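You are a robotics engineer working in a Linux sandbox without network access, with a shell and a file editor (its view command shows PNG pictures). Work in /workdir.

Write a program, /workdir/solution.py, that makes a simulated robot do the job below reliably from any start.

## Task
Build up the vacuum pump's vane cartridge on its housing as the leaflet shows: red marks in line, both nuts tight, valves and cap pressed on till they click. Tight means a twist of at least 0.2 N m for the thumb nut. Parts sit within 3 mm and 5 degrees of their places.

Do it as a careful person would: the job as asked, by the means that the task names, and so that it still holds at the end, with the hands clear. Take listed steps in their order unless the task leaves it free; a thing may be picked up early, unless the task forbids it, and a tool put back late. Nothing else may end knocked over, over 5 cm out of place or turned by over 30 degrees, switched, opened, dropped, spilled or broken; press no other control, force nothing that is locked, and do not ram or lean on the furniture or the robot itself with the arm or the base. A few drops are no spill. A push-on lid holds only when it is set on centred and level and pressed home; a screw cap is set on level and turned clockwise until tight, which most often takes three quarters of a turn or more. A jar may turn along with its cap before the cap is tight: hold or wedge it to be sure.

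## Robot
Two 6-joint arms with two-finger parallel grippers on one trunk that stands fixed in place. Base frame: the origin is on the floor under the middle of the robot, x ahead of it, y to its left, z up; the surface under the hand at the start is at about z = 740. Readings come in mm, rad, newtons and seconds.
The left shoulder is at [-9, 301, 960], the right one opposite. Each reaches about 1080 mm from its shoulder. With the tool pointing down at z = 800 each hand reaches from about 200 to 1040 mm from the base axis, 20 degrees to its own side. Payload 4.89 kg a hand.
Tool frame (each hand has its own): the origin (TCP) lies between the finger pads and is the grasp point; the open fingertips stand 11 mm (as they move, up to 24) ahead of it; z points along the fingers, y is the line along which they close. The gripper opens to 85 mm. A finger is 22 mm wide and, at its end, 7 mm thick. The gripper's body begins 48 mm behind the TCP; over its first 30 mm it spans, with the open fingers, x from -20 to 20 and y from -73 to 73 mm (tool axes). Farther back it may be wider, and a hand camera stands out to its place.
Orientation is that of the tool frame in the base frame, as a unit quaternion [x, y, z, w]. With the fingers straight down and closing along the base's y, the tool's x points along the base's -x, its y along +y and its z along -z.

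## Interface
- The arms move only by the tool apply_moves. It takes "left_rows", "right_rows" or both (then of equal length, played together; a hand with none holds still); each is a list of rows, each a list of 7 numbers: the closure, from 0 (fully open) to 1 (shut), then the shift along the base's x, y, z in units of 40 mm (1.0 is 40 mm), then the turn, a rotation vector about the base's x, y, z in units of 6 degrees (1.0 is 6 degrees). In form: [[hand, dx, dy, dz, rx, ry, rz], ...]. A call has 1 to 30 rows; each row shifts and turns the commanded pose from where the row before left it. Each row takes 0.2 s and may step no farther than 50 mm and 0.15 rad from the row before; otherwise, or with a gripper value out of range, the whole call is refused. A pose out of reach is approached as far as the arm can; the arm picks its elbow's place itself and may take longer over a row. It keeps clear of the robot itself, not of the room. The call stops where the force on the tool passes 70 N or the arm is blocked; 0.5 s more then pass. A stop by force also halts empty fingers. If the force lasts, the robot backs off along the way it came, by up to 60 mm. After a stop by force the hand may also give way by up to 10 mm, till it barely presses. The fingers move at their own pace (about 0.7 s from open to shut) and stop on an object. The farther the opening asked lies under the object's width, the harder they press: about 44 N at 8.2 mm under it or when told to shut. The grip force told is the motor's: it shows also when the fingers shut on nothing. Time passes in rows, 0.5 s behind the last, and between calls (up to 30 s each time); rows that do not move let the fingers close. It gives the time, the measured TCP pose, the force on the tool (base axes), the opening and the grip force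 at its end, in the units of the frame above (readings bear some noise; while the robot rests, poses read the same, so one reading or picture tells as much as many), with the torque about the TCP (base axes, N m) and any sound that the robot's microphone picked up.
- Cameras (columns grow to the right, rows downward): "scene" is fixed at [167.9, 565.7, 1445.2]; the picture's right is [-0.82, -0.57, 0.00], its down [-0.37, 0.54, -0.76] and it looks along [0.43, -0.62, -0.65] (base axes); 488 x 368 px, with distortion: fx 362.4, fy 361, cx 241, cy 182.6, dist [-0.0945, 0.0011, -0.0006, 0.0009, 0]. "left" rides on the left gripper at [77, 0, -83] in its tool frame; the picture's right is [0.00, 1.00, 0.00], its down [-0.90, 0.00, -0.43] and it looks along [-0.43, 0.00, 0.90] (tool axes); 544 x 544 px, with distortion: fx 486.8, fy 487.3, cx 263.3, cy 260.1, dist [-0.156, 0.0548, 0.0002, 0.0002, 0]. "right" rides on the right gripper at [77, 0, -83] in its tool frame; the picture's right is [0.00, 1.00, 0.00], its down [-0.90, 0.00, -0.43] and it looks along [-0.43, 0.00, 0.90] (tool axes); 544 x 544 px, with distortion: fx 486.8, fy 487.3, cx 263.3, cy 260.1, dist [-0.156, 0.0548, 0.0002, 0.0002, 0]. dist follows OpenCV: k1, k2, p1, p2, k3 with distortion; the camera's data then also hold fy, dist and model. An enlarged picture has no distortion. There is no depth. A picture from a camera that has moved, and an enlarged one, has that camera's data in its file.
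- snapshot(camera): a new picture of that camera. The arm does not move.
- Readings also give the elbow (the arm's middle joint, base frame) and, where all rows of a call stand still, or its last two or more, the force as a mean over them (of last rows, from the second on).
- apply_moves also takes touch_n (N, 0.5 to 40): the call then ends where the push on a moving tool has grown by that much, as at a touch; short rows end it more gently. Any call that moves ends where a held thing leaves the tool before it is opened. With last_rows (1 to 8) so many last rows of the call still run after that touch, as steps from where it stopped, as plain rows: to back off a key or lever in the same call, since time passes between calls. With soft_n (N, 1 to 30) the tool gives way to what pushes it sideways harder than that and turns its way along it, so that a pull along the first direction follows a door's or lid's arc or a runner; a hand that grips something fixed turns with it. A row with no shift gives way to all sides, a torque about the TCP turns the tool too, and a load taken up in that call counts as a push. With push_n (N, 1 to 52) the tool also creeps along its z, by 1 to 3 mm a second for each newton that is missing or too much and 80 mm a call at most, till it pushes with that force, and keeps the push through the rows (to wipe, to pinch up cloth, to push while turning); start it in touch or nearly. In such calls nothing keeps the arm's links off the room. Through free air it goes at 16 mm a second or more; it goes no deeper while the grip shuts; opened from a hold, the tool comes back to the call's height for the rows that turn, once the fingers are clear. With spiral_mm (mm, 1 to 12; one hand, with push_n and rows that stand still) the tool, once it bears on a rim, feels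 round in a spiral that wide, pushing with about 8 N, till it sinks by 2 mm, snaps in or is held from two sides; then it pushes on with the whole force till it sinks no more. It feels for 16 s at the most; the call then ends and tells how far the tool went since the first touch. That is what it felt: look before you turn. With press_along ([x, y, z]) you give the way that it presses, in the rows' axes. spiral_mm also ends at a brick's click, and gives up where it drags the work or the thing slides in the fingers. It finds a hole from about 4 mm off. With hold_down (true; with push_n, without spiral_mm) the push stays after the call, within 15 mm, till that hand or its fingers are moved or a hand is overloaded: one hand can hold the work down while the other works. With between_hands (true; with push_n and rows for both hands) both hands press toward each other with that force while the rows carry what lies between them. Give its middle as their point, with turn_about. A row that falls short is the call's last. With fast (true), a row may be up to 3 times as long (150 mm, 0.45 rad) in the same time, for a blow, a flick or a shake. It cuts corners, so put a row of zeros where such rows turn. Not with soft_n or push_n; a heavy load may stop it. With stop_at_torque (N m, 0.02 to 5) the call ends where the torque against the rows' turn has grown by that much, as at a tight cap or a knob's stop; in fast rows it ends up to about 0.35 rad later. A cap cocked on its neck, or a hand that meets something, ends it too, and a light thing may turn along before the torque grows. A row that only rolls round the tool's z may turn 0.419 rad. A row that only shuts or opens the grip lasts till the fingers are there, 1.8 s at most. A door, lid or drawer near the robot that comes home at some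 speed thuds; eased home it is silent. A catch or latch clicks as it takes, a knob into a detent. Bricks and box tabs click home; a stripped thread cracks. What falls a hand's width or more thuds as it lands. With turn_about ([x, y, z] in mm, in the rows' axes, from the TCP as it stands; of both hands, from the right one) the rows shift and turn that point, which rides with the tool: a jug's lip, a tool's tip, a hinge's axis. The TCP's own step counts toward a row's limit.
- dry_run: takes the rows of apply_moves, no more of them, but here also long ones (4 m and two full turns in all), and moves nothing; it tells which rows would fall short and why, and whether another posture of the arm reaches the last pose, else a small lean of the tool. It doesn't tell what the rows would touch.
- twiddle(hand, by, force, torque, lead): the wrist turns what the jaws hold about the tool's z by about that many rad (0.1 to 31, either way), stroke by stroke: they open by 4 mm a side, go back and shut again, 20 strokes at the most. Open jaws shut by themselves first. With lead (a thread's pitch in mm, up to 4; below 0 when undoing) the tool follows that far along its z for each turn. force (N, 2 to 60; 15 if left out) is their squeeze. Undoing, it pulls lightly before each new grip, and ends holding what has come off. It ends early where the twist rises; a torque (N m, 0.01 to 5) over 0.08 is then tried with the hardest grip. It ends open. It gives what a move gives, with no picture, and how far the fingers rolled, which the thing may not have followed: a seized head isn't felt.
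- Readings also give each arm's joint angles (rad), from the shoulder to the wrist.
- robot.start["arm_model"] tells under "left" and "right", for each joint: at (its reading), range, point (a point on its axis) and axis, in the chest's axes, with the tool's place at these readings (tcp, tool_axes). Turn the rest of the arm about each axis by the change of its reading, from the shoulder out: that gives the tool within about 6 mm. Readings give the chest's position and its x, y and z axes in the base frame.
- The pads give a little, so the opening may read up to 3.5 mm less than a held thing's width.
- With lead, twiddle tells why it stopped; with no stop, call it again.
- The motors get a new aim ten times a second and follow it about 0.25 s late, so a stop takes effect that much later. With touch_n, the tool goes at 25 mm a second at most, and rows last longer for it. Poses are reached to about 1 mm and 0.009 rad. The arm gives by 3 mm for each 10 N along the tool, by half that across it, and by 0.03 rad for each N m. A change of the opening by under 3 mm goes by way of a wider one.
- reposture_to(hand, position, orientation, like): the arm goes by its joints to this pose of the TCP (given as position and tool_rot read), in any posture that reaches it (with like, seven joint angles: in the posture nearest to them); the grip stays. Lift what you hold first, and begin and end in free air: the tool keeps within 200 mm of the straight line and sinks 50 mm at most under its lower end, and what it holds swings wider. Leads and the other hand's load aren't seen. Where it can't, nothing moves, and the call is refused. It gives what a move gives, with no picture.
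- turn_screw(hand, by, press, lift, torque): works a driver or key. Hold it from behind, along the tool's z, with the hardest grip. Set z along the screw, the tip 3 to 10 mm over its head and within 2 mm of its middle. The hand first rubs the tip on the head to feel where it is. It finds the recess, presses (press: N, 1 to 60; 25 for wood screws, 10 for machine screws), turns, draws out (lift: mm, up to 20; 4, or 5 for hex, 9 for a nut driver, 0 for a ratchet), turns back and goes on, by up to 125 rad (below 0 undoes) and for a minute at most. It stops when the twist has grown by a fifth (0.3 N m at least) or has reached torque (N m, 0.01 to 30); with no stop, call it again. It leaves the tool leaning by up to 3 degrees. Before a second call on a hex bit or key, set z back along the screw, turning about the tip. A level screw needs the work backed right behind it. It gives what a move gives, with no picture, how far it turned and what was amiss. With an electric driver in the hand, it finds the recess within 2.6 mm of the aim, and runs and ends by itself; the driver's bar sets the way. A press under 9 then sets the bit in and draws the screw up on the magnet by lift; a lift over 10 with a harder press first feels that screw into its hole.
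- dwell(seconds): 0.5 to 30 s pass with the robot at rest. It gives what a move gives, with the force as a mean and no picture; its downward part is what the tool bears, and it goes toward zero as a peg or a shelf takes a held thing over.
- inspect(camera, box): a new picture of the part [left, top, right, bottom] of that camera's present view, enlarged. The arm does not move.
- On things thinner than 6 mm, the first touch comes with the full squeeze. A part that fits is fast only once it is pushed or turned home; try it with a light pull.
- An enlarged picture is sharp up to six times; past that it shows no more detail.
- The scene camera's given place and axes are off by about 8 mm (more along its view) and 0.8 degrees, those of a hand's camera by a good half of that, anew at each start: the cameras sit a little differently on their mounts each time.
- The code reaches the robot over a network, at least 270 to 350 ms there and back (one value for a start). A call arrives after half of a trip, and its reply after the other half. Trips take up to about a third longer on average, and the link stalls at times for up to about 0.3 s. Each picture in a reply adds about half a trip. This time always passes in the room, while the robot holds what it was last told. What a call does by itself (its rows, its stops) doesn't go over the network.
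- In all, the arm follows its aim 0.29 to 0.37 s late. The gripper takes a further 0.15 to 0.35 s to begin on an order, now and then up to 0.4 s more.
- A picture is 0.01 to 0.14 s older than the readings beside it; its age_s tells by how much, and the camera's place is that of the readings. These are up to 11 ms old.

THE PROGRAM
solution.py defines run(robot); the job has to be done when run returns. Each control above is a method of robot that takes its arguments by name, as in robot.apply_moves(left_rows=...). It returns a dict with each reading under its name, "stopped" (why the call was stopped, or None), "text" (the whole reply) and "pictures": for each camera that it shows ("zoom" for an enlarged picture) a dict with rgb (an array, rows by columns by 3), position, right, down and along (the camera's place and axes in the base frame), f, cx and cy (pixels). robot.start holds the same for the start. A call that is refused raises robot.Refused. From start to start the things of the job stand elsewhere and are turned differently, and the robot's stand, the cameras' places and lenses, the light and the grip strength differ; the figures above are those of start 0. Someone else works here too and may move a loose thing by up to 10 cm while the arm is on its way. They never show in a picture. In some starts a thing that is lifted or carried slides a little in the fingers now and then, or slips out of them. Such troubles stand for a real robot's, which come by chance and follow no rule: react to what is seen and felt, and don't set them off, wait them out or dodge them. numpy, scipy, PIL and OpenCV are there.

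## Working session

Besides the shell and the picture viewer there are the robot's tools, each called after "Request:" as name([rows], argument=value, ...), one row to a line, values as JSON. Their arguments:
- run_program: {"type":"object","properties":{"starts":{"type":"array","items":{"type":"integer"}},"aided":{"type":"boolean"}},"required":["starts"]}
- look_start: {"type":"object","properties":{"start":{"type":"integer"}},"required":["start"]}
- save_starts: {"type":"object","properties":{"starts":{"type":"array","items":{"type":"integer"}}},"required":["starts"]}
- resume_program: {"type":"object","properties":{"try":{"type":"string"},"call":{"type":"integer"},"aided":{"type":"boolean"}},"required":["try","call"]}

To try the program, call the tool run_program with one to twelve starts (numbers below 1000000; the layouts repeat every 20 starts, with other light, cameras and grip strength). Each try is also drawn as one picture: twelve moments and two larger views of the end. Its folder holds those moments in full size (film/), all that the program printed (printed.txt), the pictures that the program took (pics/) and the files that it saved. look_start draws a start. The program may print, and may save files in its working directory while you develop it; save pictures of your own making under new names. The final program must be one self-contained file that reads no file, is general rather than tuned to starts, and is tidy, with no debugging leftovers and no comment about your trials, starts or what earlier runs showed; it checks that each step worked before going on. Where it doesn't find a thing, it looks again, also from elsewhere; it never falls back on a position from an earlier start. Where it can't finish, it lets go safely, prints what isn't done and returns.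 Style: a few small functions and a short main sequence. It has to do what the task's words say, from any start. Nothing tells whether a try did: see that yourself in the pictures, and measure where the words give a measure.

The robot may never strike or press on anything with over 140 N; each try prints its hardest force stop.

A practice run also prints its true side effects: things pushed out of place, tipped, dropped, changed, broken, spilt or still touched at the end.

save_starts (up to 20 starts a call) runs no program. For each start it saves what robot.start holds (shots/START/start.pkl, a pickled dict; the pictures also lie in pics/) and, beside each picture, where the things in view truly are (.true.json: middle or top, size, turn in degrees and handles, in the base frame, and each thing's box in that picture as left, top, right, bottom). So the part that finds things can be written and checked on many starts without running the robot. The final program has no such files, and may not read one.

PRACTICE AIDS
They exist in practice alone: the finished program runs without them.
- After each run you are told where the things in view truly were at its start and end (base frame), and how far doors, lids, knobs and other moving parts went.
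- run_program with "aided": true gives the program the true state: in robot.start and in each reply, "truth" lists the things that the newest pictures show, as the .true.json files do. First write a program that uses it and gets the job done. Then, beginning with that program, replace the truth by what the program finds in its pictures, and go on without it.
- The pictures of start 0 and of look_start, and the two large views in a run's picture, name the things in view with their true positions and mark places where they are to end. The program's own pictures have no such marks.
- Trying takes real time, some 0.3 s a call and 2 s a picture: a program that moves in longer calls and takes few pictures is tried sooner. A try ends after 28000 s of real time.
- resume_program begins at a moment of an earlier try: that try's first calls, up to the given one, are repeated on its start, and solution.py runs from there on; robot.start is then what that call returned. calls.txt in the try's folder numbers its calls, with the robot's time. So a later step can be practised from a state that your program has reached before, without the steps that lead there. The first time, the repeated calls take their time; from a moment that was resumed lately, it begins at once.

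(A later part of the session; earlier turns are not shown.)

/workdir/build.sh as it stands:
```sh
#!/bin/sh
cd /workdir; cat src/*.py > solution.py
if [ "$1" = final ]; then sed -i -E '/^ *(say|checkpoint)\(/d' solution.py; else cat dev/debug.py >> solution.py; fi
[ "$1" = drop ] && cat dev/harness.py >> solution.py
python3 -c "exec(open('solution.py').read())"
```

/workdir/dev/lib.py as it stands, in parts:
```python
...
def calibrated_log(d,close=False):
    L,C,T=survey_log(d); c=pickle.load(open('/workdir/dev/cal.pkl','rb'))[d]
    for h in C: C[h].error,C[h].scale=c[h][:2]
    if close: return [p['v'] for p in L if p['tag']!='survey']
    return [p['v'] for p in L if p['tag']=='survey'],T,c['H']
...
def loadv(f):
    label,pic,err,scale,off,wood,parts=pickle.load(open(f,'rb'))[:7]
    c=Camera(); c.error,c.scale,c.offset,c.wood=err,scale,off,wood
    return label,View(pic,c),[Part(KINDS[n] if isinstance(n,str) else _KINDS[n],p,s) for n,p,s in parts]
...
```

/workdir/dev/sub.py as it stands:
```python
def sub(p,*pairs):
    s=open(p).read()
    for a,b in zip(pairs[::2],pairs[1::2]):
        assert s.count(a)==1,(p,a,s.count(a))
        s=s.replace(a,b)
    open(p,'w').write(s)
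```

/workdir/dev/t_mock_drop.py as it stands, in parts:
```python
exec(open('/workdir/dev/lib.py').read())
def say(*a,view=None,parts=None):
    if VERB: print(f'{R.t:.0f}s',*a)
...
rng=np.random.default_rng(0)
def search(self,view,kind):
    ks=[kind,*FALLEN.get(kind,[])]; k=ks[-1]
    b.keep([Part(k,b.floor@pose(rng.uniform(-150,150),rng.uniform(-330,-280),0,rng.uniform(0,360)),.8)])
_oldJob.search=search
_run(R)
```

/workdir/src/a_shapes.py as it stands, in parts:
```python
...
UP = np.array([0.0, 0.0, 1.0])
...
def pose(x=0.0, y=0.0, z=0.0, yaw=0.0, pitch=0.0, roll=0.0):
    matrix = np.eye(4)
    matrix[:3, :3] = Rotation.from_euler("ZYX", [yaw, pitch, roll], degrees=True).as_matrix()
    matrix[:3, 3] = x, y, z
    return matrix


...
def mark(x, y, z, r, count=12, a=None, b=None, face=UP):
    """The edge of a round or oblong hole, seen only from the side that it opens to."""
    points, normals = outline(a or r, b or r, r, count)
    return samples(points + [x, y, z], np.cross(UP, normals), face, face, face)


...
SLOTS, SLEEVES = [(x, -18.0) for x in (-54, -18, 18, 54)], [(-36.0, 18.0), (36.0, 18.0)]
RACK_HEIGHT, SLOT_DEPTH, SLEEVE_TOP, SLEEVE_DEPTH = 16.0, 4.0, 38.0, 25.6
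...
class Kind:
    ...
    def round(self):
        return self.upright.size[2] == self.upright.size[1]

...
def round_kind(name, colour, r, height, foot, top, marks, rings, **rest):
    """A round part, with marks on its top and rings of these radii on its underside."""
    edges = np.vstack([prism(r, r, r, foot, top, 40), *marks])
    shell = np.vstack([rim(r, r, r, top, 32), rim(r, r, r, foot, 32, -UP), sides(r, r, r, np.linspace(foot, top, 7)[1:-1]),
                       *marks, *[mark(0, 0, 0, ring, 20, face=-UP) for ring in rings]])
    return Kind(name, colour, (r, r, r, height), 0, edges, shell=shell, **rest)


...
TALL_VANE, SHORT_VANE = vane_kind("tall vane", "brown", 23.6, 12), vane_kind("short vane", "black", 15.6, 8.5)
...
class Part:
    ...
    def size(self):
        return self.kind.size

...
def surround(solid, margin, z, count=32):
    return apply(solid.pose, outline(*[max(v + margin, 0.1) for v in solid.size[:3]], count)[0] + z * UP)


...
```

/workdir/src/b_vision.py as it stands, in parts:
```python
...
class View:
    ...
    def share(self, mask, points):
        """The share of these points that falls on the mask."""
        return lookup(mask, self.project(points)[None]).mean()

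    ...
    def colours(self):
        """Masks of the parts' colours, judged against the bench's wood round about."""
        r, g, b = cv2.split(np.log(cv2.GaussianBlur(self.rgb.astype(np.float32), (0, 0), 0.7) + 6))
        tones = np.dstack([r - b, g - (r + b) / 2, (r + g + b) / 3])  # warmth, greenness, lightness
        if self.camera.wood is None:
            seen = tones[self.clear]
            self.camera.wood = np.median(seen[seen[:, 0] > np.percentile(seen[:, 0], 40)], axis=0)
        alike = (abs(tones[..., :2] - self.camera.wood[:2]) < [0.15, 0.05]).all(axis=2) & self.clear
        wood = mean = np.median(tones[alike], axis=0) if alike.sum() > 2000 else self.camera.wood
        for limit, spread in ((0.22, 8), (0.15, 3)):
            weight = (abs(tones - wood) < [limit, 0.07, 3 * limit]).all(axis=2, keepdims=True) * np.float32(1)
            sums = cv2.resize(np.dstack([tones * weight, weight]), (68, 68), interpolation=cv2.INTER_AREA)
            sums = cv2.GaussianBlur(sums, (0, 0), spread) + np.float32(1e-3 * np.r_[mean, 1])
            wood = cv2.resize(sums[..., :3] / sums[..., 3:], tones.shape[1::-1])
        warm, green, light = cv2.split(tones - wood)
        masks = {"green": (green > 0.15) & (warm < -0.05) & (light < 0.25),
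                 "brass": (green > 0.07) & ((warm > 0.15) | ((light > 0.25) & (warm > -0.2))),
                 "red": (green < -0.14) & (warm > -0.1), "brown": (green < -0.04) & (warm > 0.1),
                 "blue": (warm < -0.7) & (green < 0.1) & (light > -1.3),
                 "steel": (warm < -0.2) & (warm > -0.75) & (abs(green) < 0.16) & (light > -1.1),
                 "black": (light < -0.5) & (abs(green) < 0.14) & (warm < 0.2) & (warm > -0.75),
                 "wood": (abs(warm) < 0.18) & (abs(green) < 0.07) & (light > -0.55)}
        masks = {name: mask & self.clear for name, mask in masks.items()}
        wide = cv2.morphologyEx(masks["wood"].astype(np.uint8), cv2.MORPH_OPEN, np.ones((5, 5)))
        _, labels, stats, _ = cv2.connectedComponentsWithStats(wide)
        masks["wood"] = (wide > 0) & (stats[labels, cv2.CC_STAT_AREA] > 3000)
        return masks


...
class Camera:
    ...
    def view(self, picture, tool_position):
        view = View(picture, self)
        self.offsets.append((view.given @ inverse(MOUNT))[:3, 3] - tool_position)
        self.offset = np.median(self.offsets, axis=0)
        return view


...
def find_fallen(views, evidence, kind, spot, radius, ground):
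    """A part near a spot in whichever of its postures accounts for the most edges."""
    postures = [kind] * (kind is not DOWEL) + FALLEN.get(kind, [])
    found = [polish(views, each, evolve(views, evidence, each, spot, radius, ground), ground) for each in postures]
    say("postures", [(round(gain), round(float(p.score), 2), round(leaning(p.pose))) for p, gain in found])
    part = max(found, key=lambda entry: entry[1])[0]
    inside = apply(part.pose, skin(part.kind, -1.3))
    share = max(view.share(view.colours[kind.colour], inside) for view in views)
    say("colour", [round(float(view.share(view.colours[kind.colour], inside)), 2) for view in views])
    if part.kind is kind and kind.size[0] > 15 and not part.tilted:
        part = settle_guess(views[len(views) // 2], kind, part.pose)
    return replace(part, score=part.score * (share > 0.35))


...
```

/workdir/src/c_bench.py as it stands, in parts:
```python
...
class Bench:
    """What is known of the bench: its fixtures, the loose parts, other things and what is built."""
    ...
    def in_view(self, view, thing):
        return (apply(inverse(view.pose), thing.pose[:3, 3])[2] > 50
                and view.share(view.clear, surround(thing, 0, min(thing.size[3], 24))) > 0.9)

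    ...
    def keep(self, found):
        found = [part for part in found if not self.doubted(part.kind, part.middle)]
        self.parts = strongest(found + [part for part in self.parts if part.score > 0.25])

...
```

View /tmp/a.png

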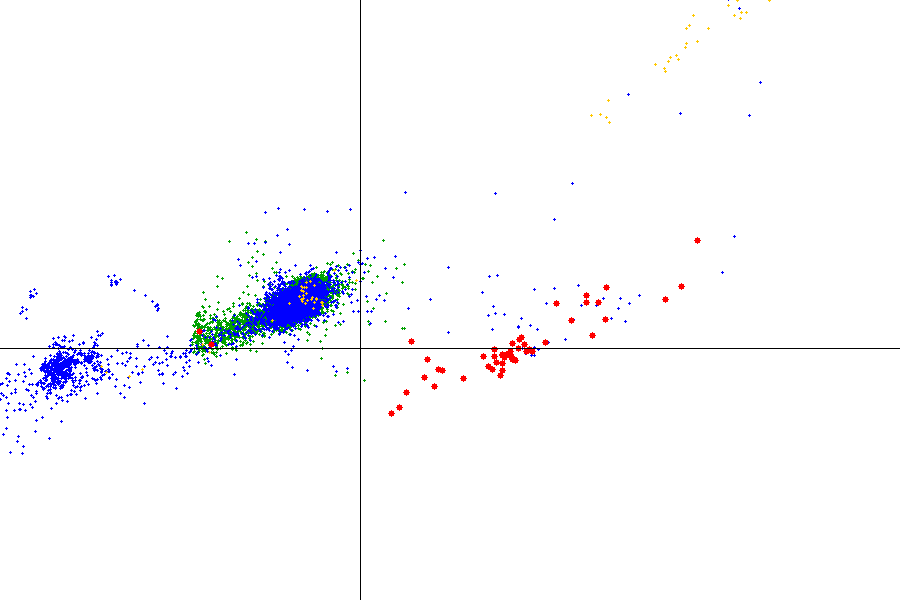

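```bash
cd /workdir; export OMP_NUM_THREADS=1 OPENBLAS_NUM_THREADS=1; python3 - <<'E'
exec(open('dev/sub.py').read())
sub('src/b_vision.py','''"red": (green < -0.14) & (warm > -0.1), "brown": (green < -0.04) & (warm > 0.1),''',
'''"red": (green < -0.14) & (warm > -0.1), "brown": (abs(green - 0.22 * warm + 0.14) < 0.085) & (warm > 0.1),''',
'''    share = max(view.share(view.colours[kind.colour], inside) for view in views)
    say("colour", [round(float(view.share(view.colours[kind.colour], inside)), 2) for view in views])
''','''    coloured = max(view.share(view.colours[kind.colour], inside) for view in views)
    unknown = max(view.share(signs > 0, inside) for view, signs in zip(views, evidence))
    say("colour", [round(float(view.share(view.colours[kind.colour], inside)), 2) for view in views], unknown)
''','''score=part.score * (share > 0.35))''','''score=(part.score + 0.25 * unknown - 0.05) * (coloured > 0.35))''')
sub('src/a_shapes.py','mark(0, 0, 0, ring, 20, face=-UP)','mark(0, 0, 0, ring, 32, face=-UP)')
E
cat > /tmp/t2.py <<'E'
exec(open('/workdir/dev/lib.py').read())
for d in sorted(glob.glob('runs/013_*')):
    for l in open(d+'/printed.txt'):
        if ' check tall vane' in l:
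            _,v,P=loadv(f"{d}/v{int(re.search(r'.v(\d+)]',l)[1]):03d}.pkl"); p=Part(TALL_VANE,P[1].pose)
            print(d[-2:],[round(v.share(v.colours['brown'],surround(Part(TALL_VANE,p.pose@pose(x)),-1.17,23.3)),2) for x in (-28.8,0,28.8)])
for k in (1,2,3,4,5,6,7,8,9,10,11,12,13,14,15,16):
    V,T,H=calibrated_log(glob.glob(f'runs/00[78]_start{k}')[0]); b=Bench(H,V); out=[]
    for v in V:
        slots = [Part(TALL_VANE, b.rack.pose @ pose(x, y, RACK_HEIGHT - SLOT_DEPTH), 0.9, SLOT_DEPTH) for x, y in SLOTS]
        if all(b.in_view(v,s) for s in slots): out.append([round(float(v.share(v.colours["brown"], np.vstack([surround(s, -1.5, z) for z in (12, 21)]))),1) for s in slots])
    print(k,*out)
E
python3 /tmp/t2.py & sed -i 's/def say(\*a,view=None,parts=None):/def say(*a,**k):/; s/^TESTS=.*/TESTS=[0,1,3,3,8,8,11,11,13,15,17,18]; LIMIT=9999/' dev/t_mock_drop.py; cat >> dev/t_mock_drop.py <<'E'
E
python3 - <<'E'
exec(open('/workdir/dev/sub.py').read())
sub('/workdir/dev/t_mock_drop.py','''k=ks[-1]
    b.keep([Part(k,b.floor@pose(rng.uniform(-150,150),rng.uniform(-330,-280),0,rng.uniform(0,360)),.8)])
''','''k=ks[rng.integers(min(1,len(ks)-1),len(ks))]; tilt=rng.choice([0,0,12])
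    b.keep([Part(k,b.floor@pose(rng.uniform(-150,150),rng.uniform(-330,-280),k.size[0]*np.sin(np.radians(tilt)),rng.uniform(0,360),tilt),.8)])
Bench.make_out=lambda s,v,k,spot,r,but:but
''')
E
timeout 550 python3 dev/t_mock_drop.py 9 2>&1 | grep -v "in hand\|off by\|lowered\|== step" | cut -c1-170; wait
```

```text
0s == TEST tall vane
8s plan (6.25, 1.95, 0.5, 23.6) [ 727.44 -205.51  752.  ] -89.90067911717215 right plain direct
10s look tall vane 23.6 right [ 727.44 -205.51  752.  ] [0. 0. 0.] 0.8
14s gripped 2.9 room 2.207591120199936 grip [ 4.   -0.   35.61] 0 16.9 slip [-0. -0. -0.]
16s DROPPED tall vane 1 [ 727.43 -201.51  917.03]
36s examined tall vane [388.05   9.06 746.25] 8 12.5 [388.05   9.06 746.25] 0 0.8
36s plan (11.8, 1.95, 0.5, 12.5) [388.05   9.06 740.  ] -84.05005120972952 right turn (np.float64(-120.0), np.float64(-120.0))
44s gripped 2.9 room 6.0 grip [ 5.73  0.   30.37] 42 16.9 slip [0. 0. 0.]
76s examined tall vane [596.   60.  751.8] 8 23.6 [596.   60.  751.8] 0 1.0
76s plan (6.25, 1.95, 0.5, 23.6) [596.  60. 740.] -180.0 right plain direct
81s look tall vane 23.6 right [596.  60. 740.] [0. 0. 0.] 0.8
81s RESULT tall vane OK 0 []
83s == TEST dowel pin
87s plan (2.5, 2.5, 2.5, 84.0) [ 763.47 -223.45  752.4 ] -89.90067911717215 right plain direct
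89s look dowel pin 84.0 right [ 763.47 -223.45  752.4 ] [0. 0. 0.] 0.8
93s gripped 4.0 room 6.0 grip [ 0.   -0.   99.05] 0 18.0 slip [-0. -0. -0.]
96s DROPPED dowel pin 5 [ 722.69 -109.78  980.25]
116s examined dowel pin [432.28 -73.3  751.18] 8 5.0 [432.28 -73.3  751.18] 12 0.8
116s plan (42.0, 2.5, 0.5, 5.0) [432.75 -73.09 748.73] -156.2927205162484 right turn direct
125s gripped 4.0 room 6.0 grip [17.54  0.   50.15] 42 18.0 slip [ 1.   -0.   -1.73]
125s could go in directly
147s plan (2.5, 2.5, 2.5, 84.0) [ 763.47 -223.45  752.4 ] 10.000000000000009 right plain direct
149s look dowel pin 84.0 right [ 763.47 -223.45  752.4 ] [0. 0. 0.] 0.8
149s RESULT dowel pin OK 0 []
151s == TEST tall vane
155s plan (6.25, 1.95, 0.5, 23.6) [596.  60. 740.] -180.0 right plain direct
157s look tall vane 23.6 right [596.  60. 740.] [0. 0. 0.] 0.8
161s gripped 2.9 room 6.0 grip [ 3.   -0.   35.61] 0 16.9 slip [ 0. -0.  0.]
164s DROPPED tall vane 5 [620.27  41.35 916.93]
182s examined tall vane [ 387.68 -167.22  746.25] 8 12.5 [ 387.68 -167.22  746.25] 0 0.8
182s plan (11.8, 1.95, 0.5, 12.5) [ 387.68 -167.22  740.  ] 172.6759607147799 right turn (np.float64(-120.0), np.float64(-120.0))
192s gripped 2.9 room 6.0 grip [ 5.73  0.   30.37] 42 16.9 slip [0. 0. 0.]
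224s examined tall vane [596.   60.  751.8] 8 23.6 [596.   60.  751.8] 0 1.0
224s plan (6.25, 1.95, 0.5, 23.6) [596.  60. 740.] -180.0 right plain direct
229s look tall vane 23.6 right [596.  60. 740.] [0. 0. 0.] 0.8
229s RESULT tall vane OK 0 []
231s == TEST exhaust valve
234s plan (7, 7, 7, 12) [ 625.6  -164.43  740.  ] -0.0 right plain direct
236s look exhaust valve 12 right [ 625.6  -164.43  740.  ] [0. 0. 0.] 0.8
240s gripped 13 room 6.0 grip [ 0.  -0.  30.2] 0 27 slip [ 0.  0. -0.]
243s DROPPED exhaust valve 5 [ 680.3  -103.71  911.4 ]
261s examined exhaust valve [ 413.07 -168.95  746.  ] 8 12 [ 413.07 -168.95  746.  ] 0 0.8
261s plan (7, 7, 7, 12) [ 413.07 -168.95  740.  ] 17.896280593458545 right turn (np.float64(-75.0), np.float64(-210.0))
269s gripped 13 room 6.0 grip [-11.65   0.    25.51] 61 27 slip [-0. -0. -0.]
302s examined exhaust valve [506.  15. 747.] 8 14 [506.  15. 747.] 0 1.0
302s plan (6.0, 7, 0.5, 14) [506.  15. 740.] 90.00000000000001 right turn (np.float64(-75.0), np.float64(-210.0))
310s gripped 13 room 6.0 grip [-10.12   0.    27.04] 49 27 slip [-0. -0. -0.]
340s examined exhaust valve [506.  15. 746.] 8 12 [506.  15. 746.] 0 1.0
340s plan (7, 7, 7, 12) [506.  15. 740.] 29.999999999999996 right plain direct
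344s look exhaust valve 12 right [506.  15. 740.] [0. 0. 0.] 0.8
344s RESULT exhaust valve OK 0 []
346s == TEST bearing cap
350s plan (12.15, 12.15, 12.15, 12) [ 797.41 -171.91  740.  ] -0.0 right plain direct
353s look bearing cap 12 right [ 797.41 -171.91  740.  ] [0. 0. 0.] 0.8
356s gripped 23.3 room 6.0 grip [ 0.    0.   27.94] 0 37.3 slip [ 0. -0. -0.]
359s DROPPED bearing cap 3 [ 797.41 -171.91  909.14]
377s examined bearing cap [392.21  81.5  752.15] 8 24.3 [392.21  81.5  752.15] 0 0.8
377s plan (6.0, 12.15, 0.5, 24.3) [392.21  81.5  740.  ] 151.42478928970692 right turn (np.float64(210.0), np.float64(-105.0))
389s gripped 23.3 room 6.0 grip [ 4.98  0.   30.97] 42 37.3 slip [-0. -0. -0.]
420s examined bearing cap [ 611. -270.  746.] 8 12 [ 611. -270.  746.] 0 1.0
420s plan (12.15, 12.15, 12.15, 12) [ 611. -270.  740.] -180.0 right plain direct
425s look bearing cap 12 right [ 611. -270.  740.] [0. 0. 0.] 0.8
425s RESULT bearing cap OK 0 []
427s == TEST tall rotor
433s plan (17.7, 17.7, 17.7, 23.8) [567.04 283.77 740.  ] 155.01094573711256 left plain direct
435s look tall rotor 23.8 left [567.04 283.77 740.  ] [0. 0. 0.] 0.8
439s gripped 34.4 room 6.0 grip [ 0.   -0.   34.93] 0 48.4 slip [-0.  0.  0.]
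442s DROPPED tall rotor 5 [600.14 207.38 916.13]
463s examined tall rotor [405.18 -94.62 757.7 ] 8 35.4 [405.18 -94.62 757.7 ] 0 0.8
463s plan (11.9, 17.7, 0.5, 35.4) [405.18 -94.62 740.  ] -91.00442311588404 right turn (np.float64(0.0), np.float64(-285.0))
472s gripped 34.4 room 6.0 grip [ 2.55  0.   37.92] 42 48.4 slip [-0. -0. -0.]
504s examined tall rotor [431.  -60.  751.9] 8 23.8 [431.  -60.  751.9] 0 1.0
504s plan (17.7, 17.7, 17.7, 23.8) [431. -60. 740.] -149.99999999999997 right plain direct
508s look tall rotor 23.8 right [431. -60. 740.] [0. 0. 0.] 0.8
508s RESULT tall rotor OK 0 []
510s == TEST short vane
513s plan (6.25, 1.95, 0.5, 15.6) [677.89 -23.64 752.  ] 155.01225723434908 right plain direct
516s look short vane 15.6 right [677.89 -23.64 752.  ] [0. 0. 0.] 0.8
519s gripped 2.9 room 1.9075911201997968 grip [-6.   -0.   31.11] 0 16.9 slip [ 0.  0. -0.]
522s DROPPED short vane 4 [683.34 -25.73 912.88]
541s examined short vane [ 417.32 -115.17  747.74] 8 12.5 [ 417.32 -115.17  747.74] 12 0.8
541s plan (7.8, 1.95, 0.5, 12.5) [ 418.52 -115.66  741.62] 157.84082300553845 right turn (np.float64(-210.0), np.float64(-105.0))
551s gripped 2.9 room 4.488438394194986 grip [-10.43   0.    27.5 ] 61 16.9 slip [-0. -0. -0.]
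584s examined short vane [611.  150.  747.8] 8 15.6 [611.  150.  747.8] 0 1.0
584s plan (6.25, 1.95, 0.5, 15.6) [611. 150. 740.] 40.000000000000014 left plain direct
588s look short vane 15.6 left [611. 150. 740.] [0. 0. 0.] 0.8
588s RESULT short vane OK 0 []
590s == TEST thumb nut
598s plan (12.45, 12.45, 12.45, 15) [ 855.35 -364.84  740.  ] -0.0 right plain direct
600s look thumb nut 15 right [ 855.35 -364.84  740.  ] [0. 0. 0.] 0.8
604s gripped 23.9 room 6.0 grip [ 0.    0.   29.91] 0 37.9 slip [-0. -0.  0.]
606s DROPPED thumb nut 1 [ 855.35 -364.84  875.81]
625s examined thumb nut [421.83  51.01 749.92] 8 15 [421.83  51.01 749.92] 12 0.8
625s plan (12.45, 12.45, 12.45, 15) [422.07  49.47 742.59] 99.12755609126133 right turn (np.float64(-150.0), np.float64(-255.0))
633s gripped 23.9 room 4.722637394890967 grip [12.09  0.   24.44] 55 37.9 slip [-0.  0. -0.]
664s examined thumb nut [461.    90.   752.45] 8 24.9 [461.    90.   752.45] 0 1.0
664s plan (7.5, 12.45, 0.5, 24.9) [461.  90. 740.] -89.99999999999999 right turn (np.float64(-150.0), np.float64(-270.0))
678s gripped 23.9 room 6.0 grip [-3.5   0.   32.28] 42 37.9 slip [ 0.  0. -0.]
711s examined thumb nut [446.   90.  747.5] 8 15 [446.   90.  747.5] 0 1.0
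711s plan (12.45, 12.45, 12.45, 15) [446.  90. 740.] 40.000000000000014 right plain direct
715s look thumb nut 15 right [446.  90. 740.] [0. 0. 0.] 0.8
715s RESULT thumb nut OK 0 []
717s == TEST dowel pin
722s plan (2.5, 2.5, 2.5, 84.0) [ 763.6  -295.45  752.4 ] -89.90067911717215 right plain direct
724s look dowel pin 84.0 right [ 763.6  -295.45  752.4 ] [0. 0. 0.] 0.8
728s gripped 4.0 room 6.0 grip [ 0.   -0.   99.05] 0 18.0 slip [-0. -0. -0.]
731s DROPPED dowel pin 5 [ 734.41 -183.4   980.25]
749s examined dowel pin [410.29  -3.07 742.5 ] 8 5.0 [410.29  -3.07 742.5 ] 0 0.8
749s plan (42.0, 2.5, 0.5, 5.0) [410.29  -3.07 740.  ] -129.7843796343599 right turn direct
757s gripped 4.0 room 6.0 grip [-17.54   0.    50.15] 42 18.0 slip [-1.34  0.   -1.49]
757s could go in directly
782s plan (2.5, 2.5, 2.5, 84.0) [ 763.6  -295.45  752.4 ] 149.99999999999997 right plain direct
784s look dowel pin 84.0 right [ 763.6  -295.45  752.4 ] [0. 0. 0.] 0.8
784s RESULT dowel pin OK 0 []
785s == TEST shaft seal
789s plan (11, 11, 11, 8) [ 660.71 -185.07  740.  ] -0.0 right plain direct
791s look shaft seal 8 right [ 660.71 -185.07  740.  ] [0. 0. 0.] 0.8
795s gripped 21 room 6.0 grip [ 0.   -0.   27.54] 0 35 slip [-0. -0.  0.]
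797s DROPPED shaft seal 4 [ 674.53 -153.81  908.74]
816s examined shaft seal [414.58 -17.34 751.  ] 8 22 [414.58 -17.34 751.  ] 0 0.8
816s plan (4.0, 11, 0.5, 22) [414.58 -17.34 740.  ] 25.87298078733919 right turn (np.float64(-240.0), np.float64(-300.0))
825s gripped 21 room 1.8528527297886583 grip [ 5.73 -0.   30.4 ] 42 27 slip [ 0.  0. -0.]
858s examined shaft seal [416. 180. 744.] 8 8 [416. 180. 744.] 0 1.0
858s plan (11, 11, 11, 8) [416. 180. 740.] -149.99999999999997 left plain direct
864s look shaft seal 8 left [416. 180. 740.] [0. 0. 0.] 0.8
864s RESULT shaft seal OK 0 []
865s == TEST spacer collar
871s plan (8, 8, 8, 10) [ 473.3 -297.   740. ] -0.0 right plain direct
874s look spacer collar 10 right [ 473.3 -297.   740. ] [0. 0. 0.] 0.8
877s gripped 15 room 6.0 grip [ 0.    0.   26.18] 0 29 slip [-0.  0.  0.]
880s DROPPED spacer collar 5 [ 527.23 -236.11  907.38]
898s examined spacer collar [403.94 -87.   748.86] 8 16 [403.94 -87.   748.86] 12 0.8
898s plan (5.0, 8, 0.5, 16) [402.9  -88.29 741.04] 50.98284019013805 right turn (np.float64(240.0), np.float64(-255.0))
906s gripped 15 room 4.670936345548284 grip [ 5.95  0.   29.19] 35 29 slip [0. 0. 0.]
936s examined spacer collar [ 461. -300.  745.] 8 10 [ 461. -300.  745.] 0 1.0
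936s plan (8, 8, 8, 10) [ 461. -300.  740.] -180.0 right plain direct
941s look spacer collar 10 right [ 461. -300.  740.] [0. 0. 0.] 0.8
941s RESULT spacer collar OK 0 []
942s == TEST short vane
949s plan (6.25, 1.95, 0.5, 15.6) [611. 150. 740.] 40.000000000000014 left plain direct
951s look short vane 15.6 left [611. 150. 740.] [0. 0. 0.] 0.8
955s gripped 2.9 room 6.0 grip [ 4.    0.   31.11] 0 16.9 slip [-0. -0.  0.]
957s DROPPED short vane 2 [614.06 152.57 912.56]
978s examined short vane [417.36  21.5  743.53] 8 3.9 [417.36  21.5  743.53] 12 0.8
978s plan (7.8, 6.25, 0.5, 3.9) [417.16  21.85 741.62] -59.75447631034147 right turn (np.float64(-210.0), np.float64(-105.0))
986s gripped 11.5 room 4.019029491425613 grip [-8.2   0.   28.72] 55 25.5 slip [ 1.36 -0.   -1.46]
1020s examined short vane [611.  150.  747.8] 8 15.6 [611.  150.  747.8] 0 1.0
1020s plan (6.25, 1.95, 0.5, 15.6) [611. 150. 740.] 130.0 left plain direct
1026s look short vane 15.6 left [611. 150. 740.] [0. 0. 0.] 0.8
1026s RESULT short vane OK 0 []
23 [np.float64(0.0), np.float64(0.0), np.float64(0.0)]
23 [np.float64(0.0), np.float64(0.94), np.float64(0.0)]
27 [np.float64(0.0), np.float64(1.0), np.float64(0.0)]
27 [np.float64(1.0), np.float64(1.0), np.float64(0.0)]
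32 [np.float64(0.0), np.float64(1.0), np.float64(0.0)]
32 [np.float64(1.0), np.float64(1.0), np.float64(0.0)]
1 [1.0, 1.0, 0.0, 0.0]
2 [1.0, 1.0, 0.0, 0.0]
3 [1.0, 1.0, 0.0, 0.0]
4 [1.0, 1.0, 0.0, 0.0]
5 [1.0, 1.0, 0.0, 0.0]
6 [1.0, 1.0, 0.0, 0.0]
7 [0.8, 0.8, 0.0, 0.0] [1.0, 1.0, 0.0, 0.0]
8 [1.0, 1.0, 0.0, 0.0]
9 [1.0, 1.0, 0.0, 0.0]
10 [0.9, 1.0, 0.0, 0.0]
11 [1.0, 1.0, 0.0, 0.0]
12 [0.9, 0.9, 0.0, 0.0]
13 [1.0, 1.0, 0.0, 0.0]
14 [0.8, 0.9, 0.0, 0.0] [1.0, 1.0, 0.0, 0.0]
15 [1.0, 1.0, 0.0, 0.0]
16 [0.9, 1.0, 0.0, 0.0] [0.6, 0.7, 0.0, 0.0]
```

```bash
cd /workdir; rm -rf dev/src_v3; cp -r src dev/src_v3; ./build.sh drop; df -h /workdir | tail -1
```

```text
/dev/vda        252G  4.9G   77G   6% /
```

Request:
run_program(starts=[60,61,63,65,68,69,70,71,73,76,77,78], aided=true)

```text
start 60: the program ran to its end; ended at 536 s after 252 calls; force stops 0; side effects: none; picture: runs/015_start60/film.png
truly, at the start (base frame, mm): shaft seal middle [790.0, -172.0, 744.0], turned 15.0 degrees; tall rotor middle [780.0, -56.0, 752.0], turned -8.0 degrees; tall stator middle [534.0, 112.0, 752.0], turned -99.0 degrees; tall vane middle [728.0, -206.0, 764.0], turned -90.0 degrees; tall vane middle [728.0, -242.0, 764.0], turned -90.0 degrees; short rotor middle [660.0, 209.0, 748.0], turned -47.0 degrees; short stator middle [565.0, 302.0, 748.0], turned -32.0 degrees; short vane middle [629.0, -102.0, 748.0], turned -17.0 degrees; short vane middle [653.0, -1.0, 748.0], turned 47.0 degrees; middle plate middle [658.0, 76.0, 745.0], turned 112.0 degrees; end cover middle [544.0, -347.0, 749.0], turned 80.0 degrees; dowel pin middle [764.0, -224.0, 794.0], turned -90.0 degrees; spacer collar middle [575.0, -249.0, 745.0], turned -172.0 degrees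; dowel pin middle [764.0, -296.0, 794.0], turned -90.0 degrees; spacer collar middle [508.0, -438.0, 745.0], turned 32.0 degrees; thumb nut middle [501.0, -75.0, 747.0], turned -77.0 degrees
truly, at the end (base frame, mm): shaft seal middle [790.0, -172.0, 744.0], turned 15.0 degrees; tall rotor middle [780.0, -56.0, 752.0], turned -8.0 degrees; tall vane middle [702.0, -149.0, 742.0], turned -83.0 degrees; tall vane middle [754.0, -258.0, 759.0], turned 38.0 degrees; short rotor middle [660.0, 209.0, 748.0], turned -47.0 degrees; short stator middle [565.0, 302.0, 748.0], turned -32.0 degrees; short vane middle [639.0, -82.0, 742.0], turned -62.0 degrees; short vane middle [647.0, 1.0, 742.0], turned 48.0 degrees; middle plate middle [658.0, 76.0, 745.0], turned 112.0 degrees; end cover middle [544.0, -347.0, 749.0], turned 80.0 degrees; dowel pin middle [699.0, -274.0, 755.0], turned -98.0 degrees; spacer collar middle [575.0, -249.0, 745.0], turned -172.0 degrees; dowel pin middle [725.0, -348.0, 745.0], turned 42.0 degrees; spacer collar middle [508.0, -438.0, 745.0], turned 32.0 degrees; exhaust valve middle [620.0, -433.0, 746.0], turned -43.0 degrees; thumb nut middle [699.0, -352.0, 752.0], turned 63.0 degrees
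-207.88  739.7 ] -0.00 right plain direct 
c236 499s look bearing cap 12 right [ 625.83 -207.88  739.7 ] [0.43 0.04 0.  ] 0.84 [v19]
c239 504s gripped 24.10 room 6.00 grip [ 0.    0.   27.94] 0 37.30 slip [-0.3  -1.51  0.06] 
c240 507s   ! apply_moves  [('heard', 'thud')] 
c240 507s DROPPED bearing cap 5 [ 669.3 -132.7  909.4] 
c244 512s search bearing cap [((12.15, 12.15, 12.15, 12), array([ 638., -268.,  740.]), 0.94)] [] [v20] T:[]
c250 526s postures [(108, 0.94, 0), (14, 0.46, 52), (80, 0.6, 0)] 
c250 526s colour [0.92, 0.79, 0.83] 0.92 
c250 526s examined bearing cap [ 637.67 -267.67  745.7 ] 8 12 [ 637.77 -267.64  745.7 ] 0 1.12 [e250] T:[]
Traceback (most recent call last):
  File "solution.py", line 2015, in _run
    goal = job.fetch(step)
  File "solution.py", line 1616, in fetch
    part = self.revisit(self.locate(step.kind), step)
  File "solution.py", line 1606, in revisit
    return self.examine(part, 8)
           ~~~~~~~~~~~~^^^^^^^^^
  File "solution.py", line 1520, in examine
    bench.forget(part, doubt=seen.score < 0.5)
    ~~~~~~~~~~~~^^^^^^^^^^^^^^^^^^^^^^^^^^^^^^
  File "solution.py", line 928, in forget
    self.doubts += [(part.kind.upright, part.middle)] * doubt
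                   ~~~~~~~~~~~~~~~~~~~~~~~~~~~~~~~~~~~^~~~~~~
TypeError: can't multiply sequence by non-int of type 'numpy.bool'
c250 526s RESULT bearing cap CRASH 35 [] 
c252 536s cpu 102.46 
............................................................................................................................................................................................................................................................................................................................................................................................................................................................................................................................................................................................................................................................................................................................................................................................................................................................................................................................................................................................................................................................................................................................................

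start 61: the program ran to its end; ended at 569 s after 252 calls; force stops 0; side effects: none; picture: runs/015_start61/film.png
truly, at the start (base frame, mm): shaft seal middle [511.0, 52.0, 744.0], turned -141.0 degrees; tall rotor middle [698.0, 191.0, 752.0], turned -34.0 degrees; tall stator middle [625.0, 95.0, 752.0], turned 154.0 degrees; tall vane middle [728.0, -206.0, 764.0], turned -90.0 degrees; tall vane middle [728.0, -242.0, 764.0], turned -90.0 degrees; short rotor middle [716.0, 271.0, 748.0], turned -143.0 degrees; short stator middle [600.0, 207.0, 748.0], turned 88.0 degrees; short vane middle [649.0, -221.0, 748.0], turned 38.0 degrees; middle plate middle [746.0, 74.0, 745.0], turned 77.0 degrees; end cover middle [597.0, -81.0, 749.0], turned -57.0 degrees; dowel pin middle [764.0, -224.0, 794.0], turned -90.0 degrees; spacer collar middle [495.0, 147.0, 745.0], turned 174.0 degrees; dowel pin middle [764.0, -296.0, 794.0], turned -90.0 degrees; spacer collar middle [802.0, -131.0, 745.0], turned -57.0 degrees; thumb nut middle [585.0, -356.0, 747.0], turned -56.0 degrees; exhaust valve middle [638.0, 6.0, 746.0], turned 118.0 degrees
truly, at the end (base frame, mm): shaft seal middle [510.0, 51.0, 744.0], turned -142.0 degrees; tall rotor middle [698.0, 191.0, 752.0], turned -34.0 degrees; tall stator middle [625.0, 95.0, 752.0], turned 154.0 degrees; tall vane middle [728.0, -155.0, 742.0], turned -47.0 degrees; tall vane middle [728.0, -242.0, 764.0], turned -90.0 degrees; short rotor middle [716.0, 271.0, 748.0], turned -143.0 degrees; short stator middle [600.0, 207.0, 748.0], turned 88.0 degrees; short vane middle [653.0, -223.0, 742.0], turned 40.0 degrees; short vane middle [711.0, -136.0, 742.0], turned 167.0 degrees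; middle plate middle [746.0, 74.0, 745.0], turned 77.0 degrees; end cover middle [597.0, -81.0, 749.0], turned -57.0 degrees; dowel pin middle [793.0, -238.0, 765.0], turned 137.0 degrees; spacer collar middle [495.0, 147.0, 745.0], turned 174.0 degrees; dowel pin middle [744.0, -164.0, 758.0], turned 170.0 degrees; spacer collar middle [802.0, -131.0, 745.0], turned -57.0 degrees; thumb nut middle [662.0, -276.0, 747.0], turned -25.0 degrees
ht plain direct 
c236 532s look exhaust valve 12 right [637.91   5.58 740.12] [0.36 0.2  0.  ] 0.97 [v24]
c239 537s gripped 13.70 room 6.00 grip [ 0.   0.  30.2] 0 27 slip [-0.01  0.62  0.28] 
c240 539s   ! apply_moves  [('heard', 'thud')] 
c240 539s DROPPED exhaust valve 3 [638.7   4.7 911.8] 
c244 544s search exhaust valve [((7, 7, 7, 12), array([521.,  78., 740.]), 0.92), ((7, 7, 7, 12), array([ 690., -160.,  740.]), 0.9)] [] [v25] T:[]
c250 560s postures [(118, 0.98, 0), (9, 0.35, 0), (170, 0.93, 0)] 
c250 560s colour [1.0, 1.0, 1.0] 1.00 
c250 560s examined exhaust valve [520.75  77.64 746.12] 8 12 [520.95  77.77 746.12] 0 1.13 [e250] T:[]
Traceback (most recent call last):
  File "solution.py", line 2015, in _run
    goal = job.fetch(step)
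  File "solution.py", line 1616, in fetch
    part = self.revisit(self.locate(step.kind), step)
  File "solution.py", line 1606, in revisit
    return self.examine(part, 8)
           ~~~~~~~~~~~~^^^^^^^^^
  File "solution.py", line 1520, in examine
    bench.forget(part, doubt=seen.score < 0.5)
    ~~~~~~~~~~~~^^^^^^^^^^^^^^^^^^^^^^^^^^^^^^
  File "solution.py", line 928, in forget
    self.doubts += [(part.kind.upright, part.middle)] * doubt
                   ~~~~~~~~~~~~~~~~~~~~~~~~~~~~~~~~~~~^~~~~~~
TypeError: can't multiply sequence by non-int of type 'numpy.bool'
c250 560s RESULT exhaust valve CRASH 36 [] 
c252 568s cpu 148.14 
............................................................................................................................................................................................................................................................................................................................................................................................................................................................................................................................................................................................................................................................................................................................................................................................................................................................................................................................................................................................................................................................................................................................................

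start 63: the program ran to its end; ended at 821 s after 363 calls; force stops 0; side effects: none; picture: runs/015_start63/film.png
truly, at the start (base frame, mm): shaft seal middle [802.0, -173.0, 744.0], turned 113.0 degrees; tall rotor middle [553.0, 241.0, 752.0], turned 148.0 degrees; tall stator middle [606.0, 116.0, 752.0], turned -117.0 degrees; tall vane middle [728.0, -206.0, 764.0], turned -90.0 degrees; tall vane middle [728.0, -242.0, 764.0], turned -90.0 degrees; short rotor middle [418.0, 7.0, 748.0], turned 120.0 degrees; short stator middle [684.0, 261.0, 748.0], turned -80.0 degrees; short vane middle [609.0, 33.0, 748.0], turned 173.0 degrees; short vane middle [618.0, -385.0, 748.0], turned -127.0 degrees; middle plate middle [732.0, 139.0, 745.0], turned -83.0 degrees; end cover middle [539.0, -259.0, 749.0], turned 90.0 degrees; dowel pin middle [764.0, -224.0, 794.0], turned -90.0 degrees; spacer collar middle [567.0, -29.0, 745.0], turned -11.0 degrees; dowel pin middle [764.0, -296.0, 794.0], turned -90.0 degrees; spacer collar middle [516.0, -127.0, 745.0], turned -140.0 degrees; thumb nut middle [800.0, -17.0, 747.0], turned -38.0 degrees
truly, at the end (base frame, mm): shaft seal middle [802.0, -173.0, 744.0], turned 113.0 degrees; tall rotor middle [553.0, 241.0, 752.0], turned 148.0 degrees; tall stator middle [606.0, 116.0, 752.0], turned -117.0 degrees; tall vane middle [730.0, -206.0, 764.0], turned -90.0 degrees; tall vane middle [715.0, -177.0, 742.0], turned -95.0 degrees; short rotor middle [418.0, 7.0, 748.0], turned 120.0 degrees; short stator middle [684.0, 261.0, 748.0], turned -80.0 degrees; short vane middle [611.0, 31.0, 742.0], turned 173.0 degrees; short vane middle [617.0, -381.0, 748.0], turned -128.0 degrees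; middle plate middle [732.0, 139.0, 745.0], turned -83.0 degrees; end cover middle [539.0, -259.0, 749.0], turned 90.0 degrees; dowel pin middle [667.0, -215.0, 742.0], turned 176.0 degrees; spacer collar middle [567.0, -29.0, 745.0], turned -11.0 degrees; dowel pin middle [808.0, -256.0, 742.0], turned -40.0 degrees; spacer collar middle [516.0, -127.0, 745.0], turned -140.0 degrees; thumb nut middle [800.0, -17.0, 747.0], turned -38.0 degrees
, (0, 0.43, 0)] 
c361 811s colour [1.0, 1.0, 0.78] 1.00 
c361 811s examined tall vane [ 712.93 -177.01  744.38] 11.12 3.90 [ 714.8  -176.83  741.33] 0 1.01 [e361] T:[([730.0, -206.0, 764.0], 14), ([715.0, -177.0, 742.0], 90)]
Traceback (most recent call last):
  File "solution.py", line 2015, in _run
    goal = job.fetch(step)
  File "solution.py", line 1616, in fetch
    part = self.revisit(self.locate(step.kind), step)
                        ~~~~~~~~~~~^^^^^^^^^^^
  File "solution.py", line 1997, in locate
    part = _locate(self, kind)
  File "solution.py", line 1565, in locate
    self.search(self.look_from(*lookout), kind)
    ~~~~~~~~~~~^^^^^^^^^^^^^^^^^^^^^^^^^^^^^^^^
  File "solution.py", line 1556, in search
    self.examine(Part(shape, pose(*spot - shape.height / 2 * UP)), 8 + shape.size[0] / 2)
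    ~~~~~~~~~~~~^^^^^^^^^^^^^^^^^^^^^^^^^^^^^^^^^^^^^^^^^^^^^^^^^^^^^^^^^^^^^^^^^^^^^^^^^
  File "solution.py", line 1520, in examine
    bench.forget(part, doubt=seen.score < 0.5)
    ~~~~~~~~~~~~^^^^^^^^^^^^^^^^^^^^^^^^^^^^^^
  File "solution.py", line 928, in forget
    self.doubts += [(part.kind.upright, part.middle)] * doubt
                   ~~~~~~~~~~~~~~~~~~~~~~~~~~~~~~~~~~~^~~~~~~
TypeError: can't multiply sequence by non-int of type 'numpy.bool'
c361 811s RESULT tall vane CRASH 56 [([730.0, -206.0, 764.0], 14), ([715.0, -177.0, 742.0], 90)] 
c363 821s cpu 181.06 
............................................................................................................................................................................................................................................................................................................................................................................................................................................................................................................................................................................................................................................................................................................................................................................................................................................................................................................................................................................................................................................................................................................................................

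start 65: the program ran to its end; ended at 539 s after 249 calls; force stops 0; side effects: none; picture: runs/015_start65/film.png
truly, at the start (base frame, mm): shaft seal middle [625.0, -279.0, 744.0], turned 165.0 degrees; tall rotor middle [519.0, 7.0, 752.0], turned -121.0 degrees; tall stator middle [631.0, 125.0, 752.0], turned -7.0 degrees; tall vane middle [728.0, -206.0, 764.0], turned -90.0 degrees; tall vane middle [728.0, -242.0, 764.0], turned -90.0 degrees; short rotor middle [612.0, -72.0, 748.0], turned 9.0 degrees; short stator middle [440.0, -101.0, 748.0], turned -138.0 degrees; short vane middle [603.0, -442.0, 748.0], turned -41.0 degrees; short vane middle [490.0, -384.0, 748.0], turned -5.0 degrees; middle plate middle [745.0, 113.0, 745.0], turned -75.0 degrees; end cover middle [546.0, -163.0, 749.0], turned 96.0 degrees; dowel pin middle [764.0, -224.0, 794.0], turned -90.0 degrees; spacer collar middle [577.0, -11.0, 745.0], turned -177.0 degrees; dowel pin middle [764.0, -296.0, 794.0], turned -90.0 degrees; spacer collar middle [617.0, -209.0, 745.0], turned 32.0 degrees; thumb nut middle [917.0, -351.0, 747.0], turned -124.0 degrees
truly, at the end (base frame, mm): shaft seal middle [625.0, -279.0, 744.0], turned 165.0 degrees; tall stator middle [631.0, 125.0, 752.0], turned -7.0 degrees; tall vane middle [740.0, -222.0, 759.0], turned -70.0 degrees; tall vane middle [727.0, -195.0, 769.0], turned -89.0 degrees; short rotor middle [612.0, -72.0, 748.0], turned 9.0 degrees; short stator middle [440.0, -101.0, 748.0], turned -138.0 degrees; short vane middle [612.0, -453.0, 748.0], turned 132.0 degrees; short vane middle [490.0, -388.0, 742.0], turned -27.0 degrees; middle plate middle [745.0, 113.0, 745.0], turned -75.0 degrees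; end cover middle [546.0, -163.0, 749.0], turned 96.0 degrees; dowel pin middle [764.0, -223.0, 794.0], turned -87.0 degrees; dowel pin middle [686.0, -174.0, 742.0], turned -101.0 degrees; spacer collar middle [617.0, -209.0, 745.0], turned 32.0 degrees; thumb nut middle [917.0, -351.0, 747.0], turned -124.0 degrees; exhaust valve middle [611.0, -318.0, 746.0], turned -129.0 degrees; thumb nut middle [827.0, -313.0, 747.0], turned -148.0 degrees
 0), (55, 0.78, 70)] 
c247 529s colour [0.22, 0.97, 0.0] 1.00 
c247 529s examined tall vane [ 738.04 -225.45  759.65] 11.12 3.90 [ 740.  -222.6  757.6] 0 1.05 [e247] T:[([740.0, -222.0, 759.0], 90), ([727.0, -195.0, 769.0], 0)]
Traceback (most recent call last):
  File "solution.py", line 2015, in _run
    goal = job.fetch(step)
  File "solution.py", line 1616, in fetch
    part = self.revisit(self.locate(step.kind), step)
                        ~~~~~~~~~~~^^^^^^^^^^^
  File "solution.py", line 1997, in locate
    part = _locate(self, kind)
  File "solution.py", line 1565, in locate
    self.search(self.look_from(*lookout), kind)
    ~~~~~~~~~~~^^^^^^^^^^^^^^^^^^^^^^^^^^^^^^^^
  File "solution.py", line 1556, in search
    self.examine(Part(shape, pose(*spot - shape.height / 2 * UP)), 8 + shape.size[0] / 2)
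    ~~~~~~~~~~~~^^^^^^^^^^^^^^^^^^^^^^^^^^^^^^^^^^^^^^^^^^^^^^^^^^^^^^^^^^^^^^^^^^^^^^^^^
  File "solution.py", line 1520, in examine
    bench.forget(part, doubt=seen.score < 0.5)
    ~~~~~~~~~~~~^^^^^^^^^^^^^^^^^^^^^^^^^^^^^^
  File "solution.py", line 928, in forget
    self.doubts += [(part.kind.upright, part.middle)] * doubt
                   ~~~~~~~~~~~~~~~~~~~~~~~~~~~~~~~~~~~^~~~~~~
TypeError: can't multiply sequence by non-int of type 'numpy.bool'
c247 529s RESULT tall vane CRASH 39 [([740.0, -222.0, 759.0], 90), ([727.0, -195.0, 769.0], 0)] 
c249 539s cpu 99.89 
............................................................................................................................................................................................................................................................................................................................................................................................................................................................................................................................................................................................................................................................................................................................................................................................................................................................................................................................................................................................................................................................................................................................................

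start 68: the program ran to its end; ended at 496 s after 234 calls; force stops 0; side effects: none; picture: runs/015_start68/film.png
truly, at the start (base frame, mm): shaft seal middle [531.0, -244.0, 744.0], turned -42.0 degrees; tall rotor middle [903.0, 222.0, 752.0], turned -56.0 degrees; tall stator middle [516.0, 145.0, 752.0], turned -138.0 degrees; tall vane middle [728.0, -206.0, 764.0], turned -90.0 degrees; tall vane middle [728.0, -242.0, 764.0], turned -90.0 degrees; short rotor middle [779.0, -43.0, 748.0], turned -112.0 degrees; short stator middle [672.0, 106.0, 748.0], turned -19.0 degrees; short vane middle [593.0, -135.0, 748.0], turned -91.0 degrees; short vane middle [657.0, -147.0, 748.0], turned -154.0 degrees; middle plate middle [529.0, 259.0, 745.0], turned -7.0 degrees; end cover middle [410.0, -284.0, 749.0], turned -123.0 degrees; dowel pin middle [764.0, -224.0, 794.0], turned -90.0 degrees; spacer collar middle [599.0, -92.0, 745.0], turned 93.0 degrees; dowel pin middle [764.0, -296.0, 794.0], turned -90.0 degrees; spacer collar middle [681.0, -201.0, 745.0], turned 18.0 degrees; thumb nut middle [805.0, -134.0, 747.0], turned 107.0 degrees
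truly, at the end (base frame, mm): shaft seal middle [531.0, -244.0, 744.0], turned -42.0 degrees; tall rotor middle [903.0, 222.0, 752.0], turned -56.0 degrees; tall stator middle [516.0, 145.0, 752.0], turned -138.0 degrees; tall vane middle [757.0, -163.0, 745.0], turned 107.0 degrees; tall vane middle [728.0, -242.0, 764.0], turned -90.0 degrees; short rotor middle [779.0, -42.0, 748.0], turned -112.0 degrees; short stator middle [672.0, 106.0, 748.0], turned -19.0 degrees; short vane middle [591.0, -133.0, 748.0], turned -84.0 degrees; short vane middle [654.0, -139.0, 742.0], turned 133.0 degrees; middle plate middle [529.0, 259.0, 745.0], turned -7.0 degrees; end cover middle [410.0, -284.0, 749.0], turned -123.0 degrees; dowel pin middle [710.0, -151.0, 742.0], turned -97.0 degrees; spacer collar middle [599.0, -92.0, 745.0], turned 93.0 degrees; dowel pin middle [741.0, -176.0, 756.0], turned 129.0 degrees; spacer collar middle [681.0, -201.0, 745.0], turned 18.0 degrees; thumb nut middle [781.0, -74.0, 747.0], turned 115.0 degrees
4, 0.74, 0)] 
c232 488s colour [0.93, 0.93, 0.81] 0.93 
c232 488s examined dowel pin [ 712.11 -150.34  744.86] 29.00 5.00 [ 710.13 -150.63  742.36] 0 0.92 [e232] T:[([710.0, -151.0, 742.0], 90), ([741.0, -176.0, 756.0], 110)]
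Traceback (most recent call last):
  File "solution.py", line 2015, in _run
    goal = job.fetch(step)
  File "solution.py", line 1616, in fetch
    part = self.revisit(self.locate(step.kind), step)
                        ~~~~~~~~~~~^^^^^^^^^^^
  File "solution.py", line 1997, in locate
    part = _locate(self, kind)
  File "solution.py", line 1565, in locate
    self.search(self.look_from(*lookout), kind)
    ~~~~~~~~~~~^^^^^^^^^^^^^^^^^^^^^^^^^^^^^^^^
  File "solution.py", line 1556, in search
    self.examine(Part(shape, pose(*spot - shape.height / 2 * UP)), 8 + shape.size[0] / 2)
    ~~~~~~~~~~~~^^^^^^^^^^^^^^^^^^^^^^^^^^^^^^^^^^^^^^^^^^^^^^^^^^^^^^^^^^^^^^^^^^^^^^^^^
  File "solution.py", line 1520, in examine
    bench.forget(part, doubt=seen.score < 0.5)
    ~~~~~~~~~~~~^^^^^^^^^^^^^^^^^^^^^^^^^^^^^^
  File "solution.py", line 928, in forget
    self.doubts += [(part.kind.upright, part.middle)] * doubt
                   ~~~~~~~~~~~~~~~~~~~~~~~~~~~~~~~~~~~^~~~~~~
TypeError: can't multiply sequence by non-int of type 'numpy.bool'
c232 488s RESULT dowel pin CRASH 38 [([710.0, -151.0, 742.0], 90), ([741.0, -176.0, 756.0], 110)] 
c234 496s cpu 96.08 
............................................................................................................................................................................................................................................................................................................................................................................................................................................................................................................................................................................................................................................................................................................................................................................................................................................................................................................................................................................................................................................................................................................................................

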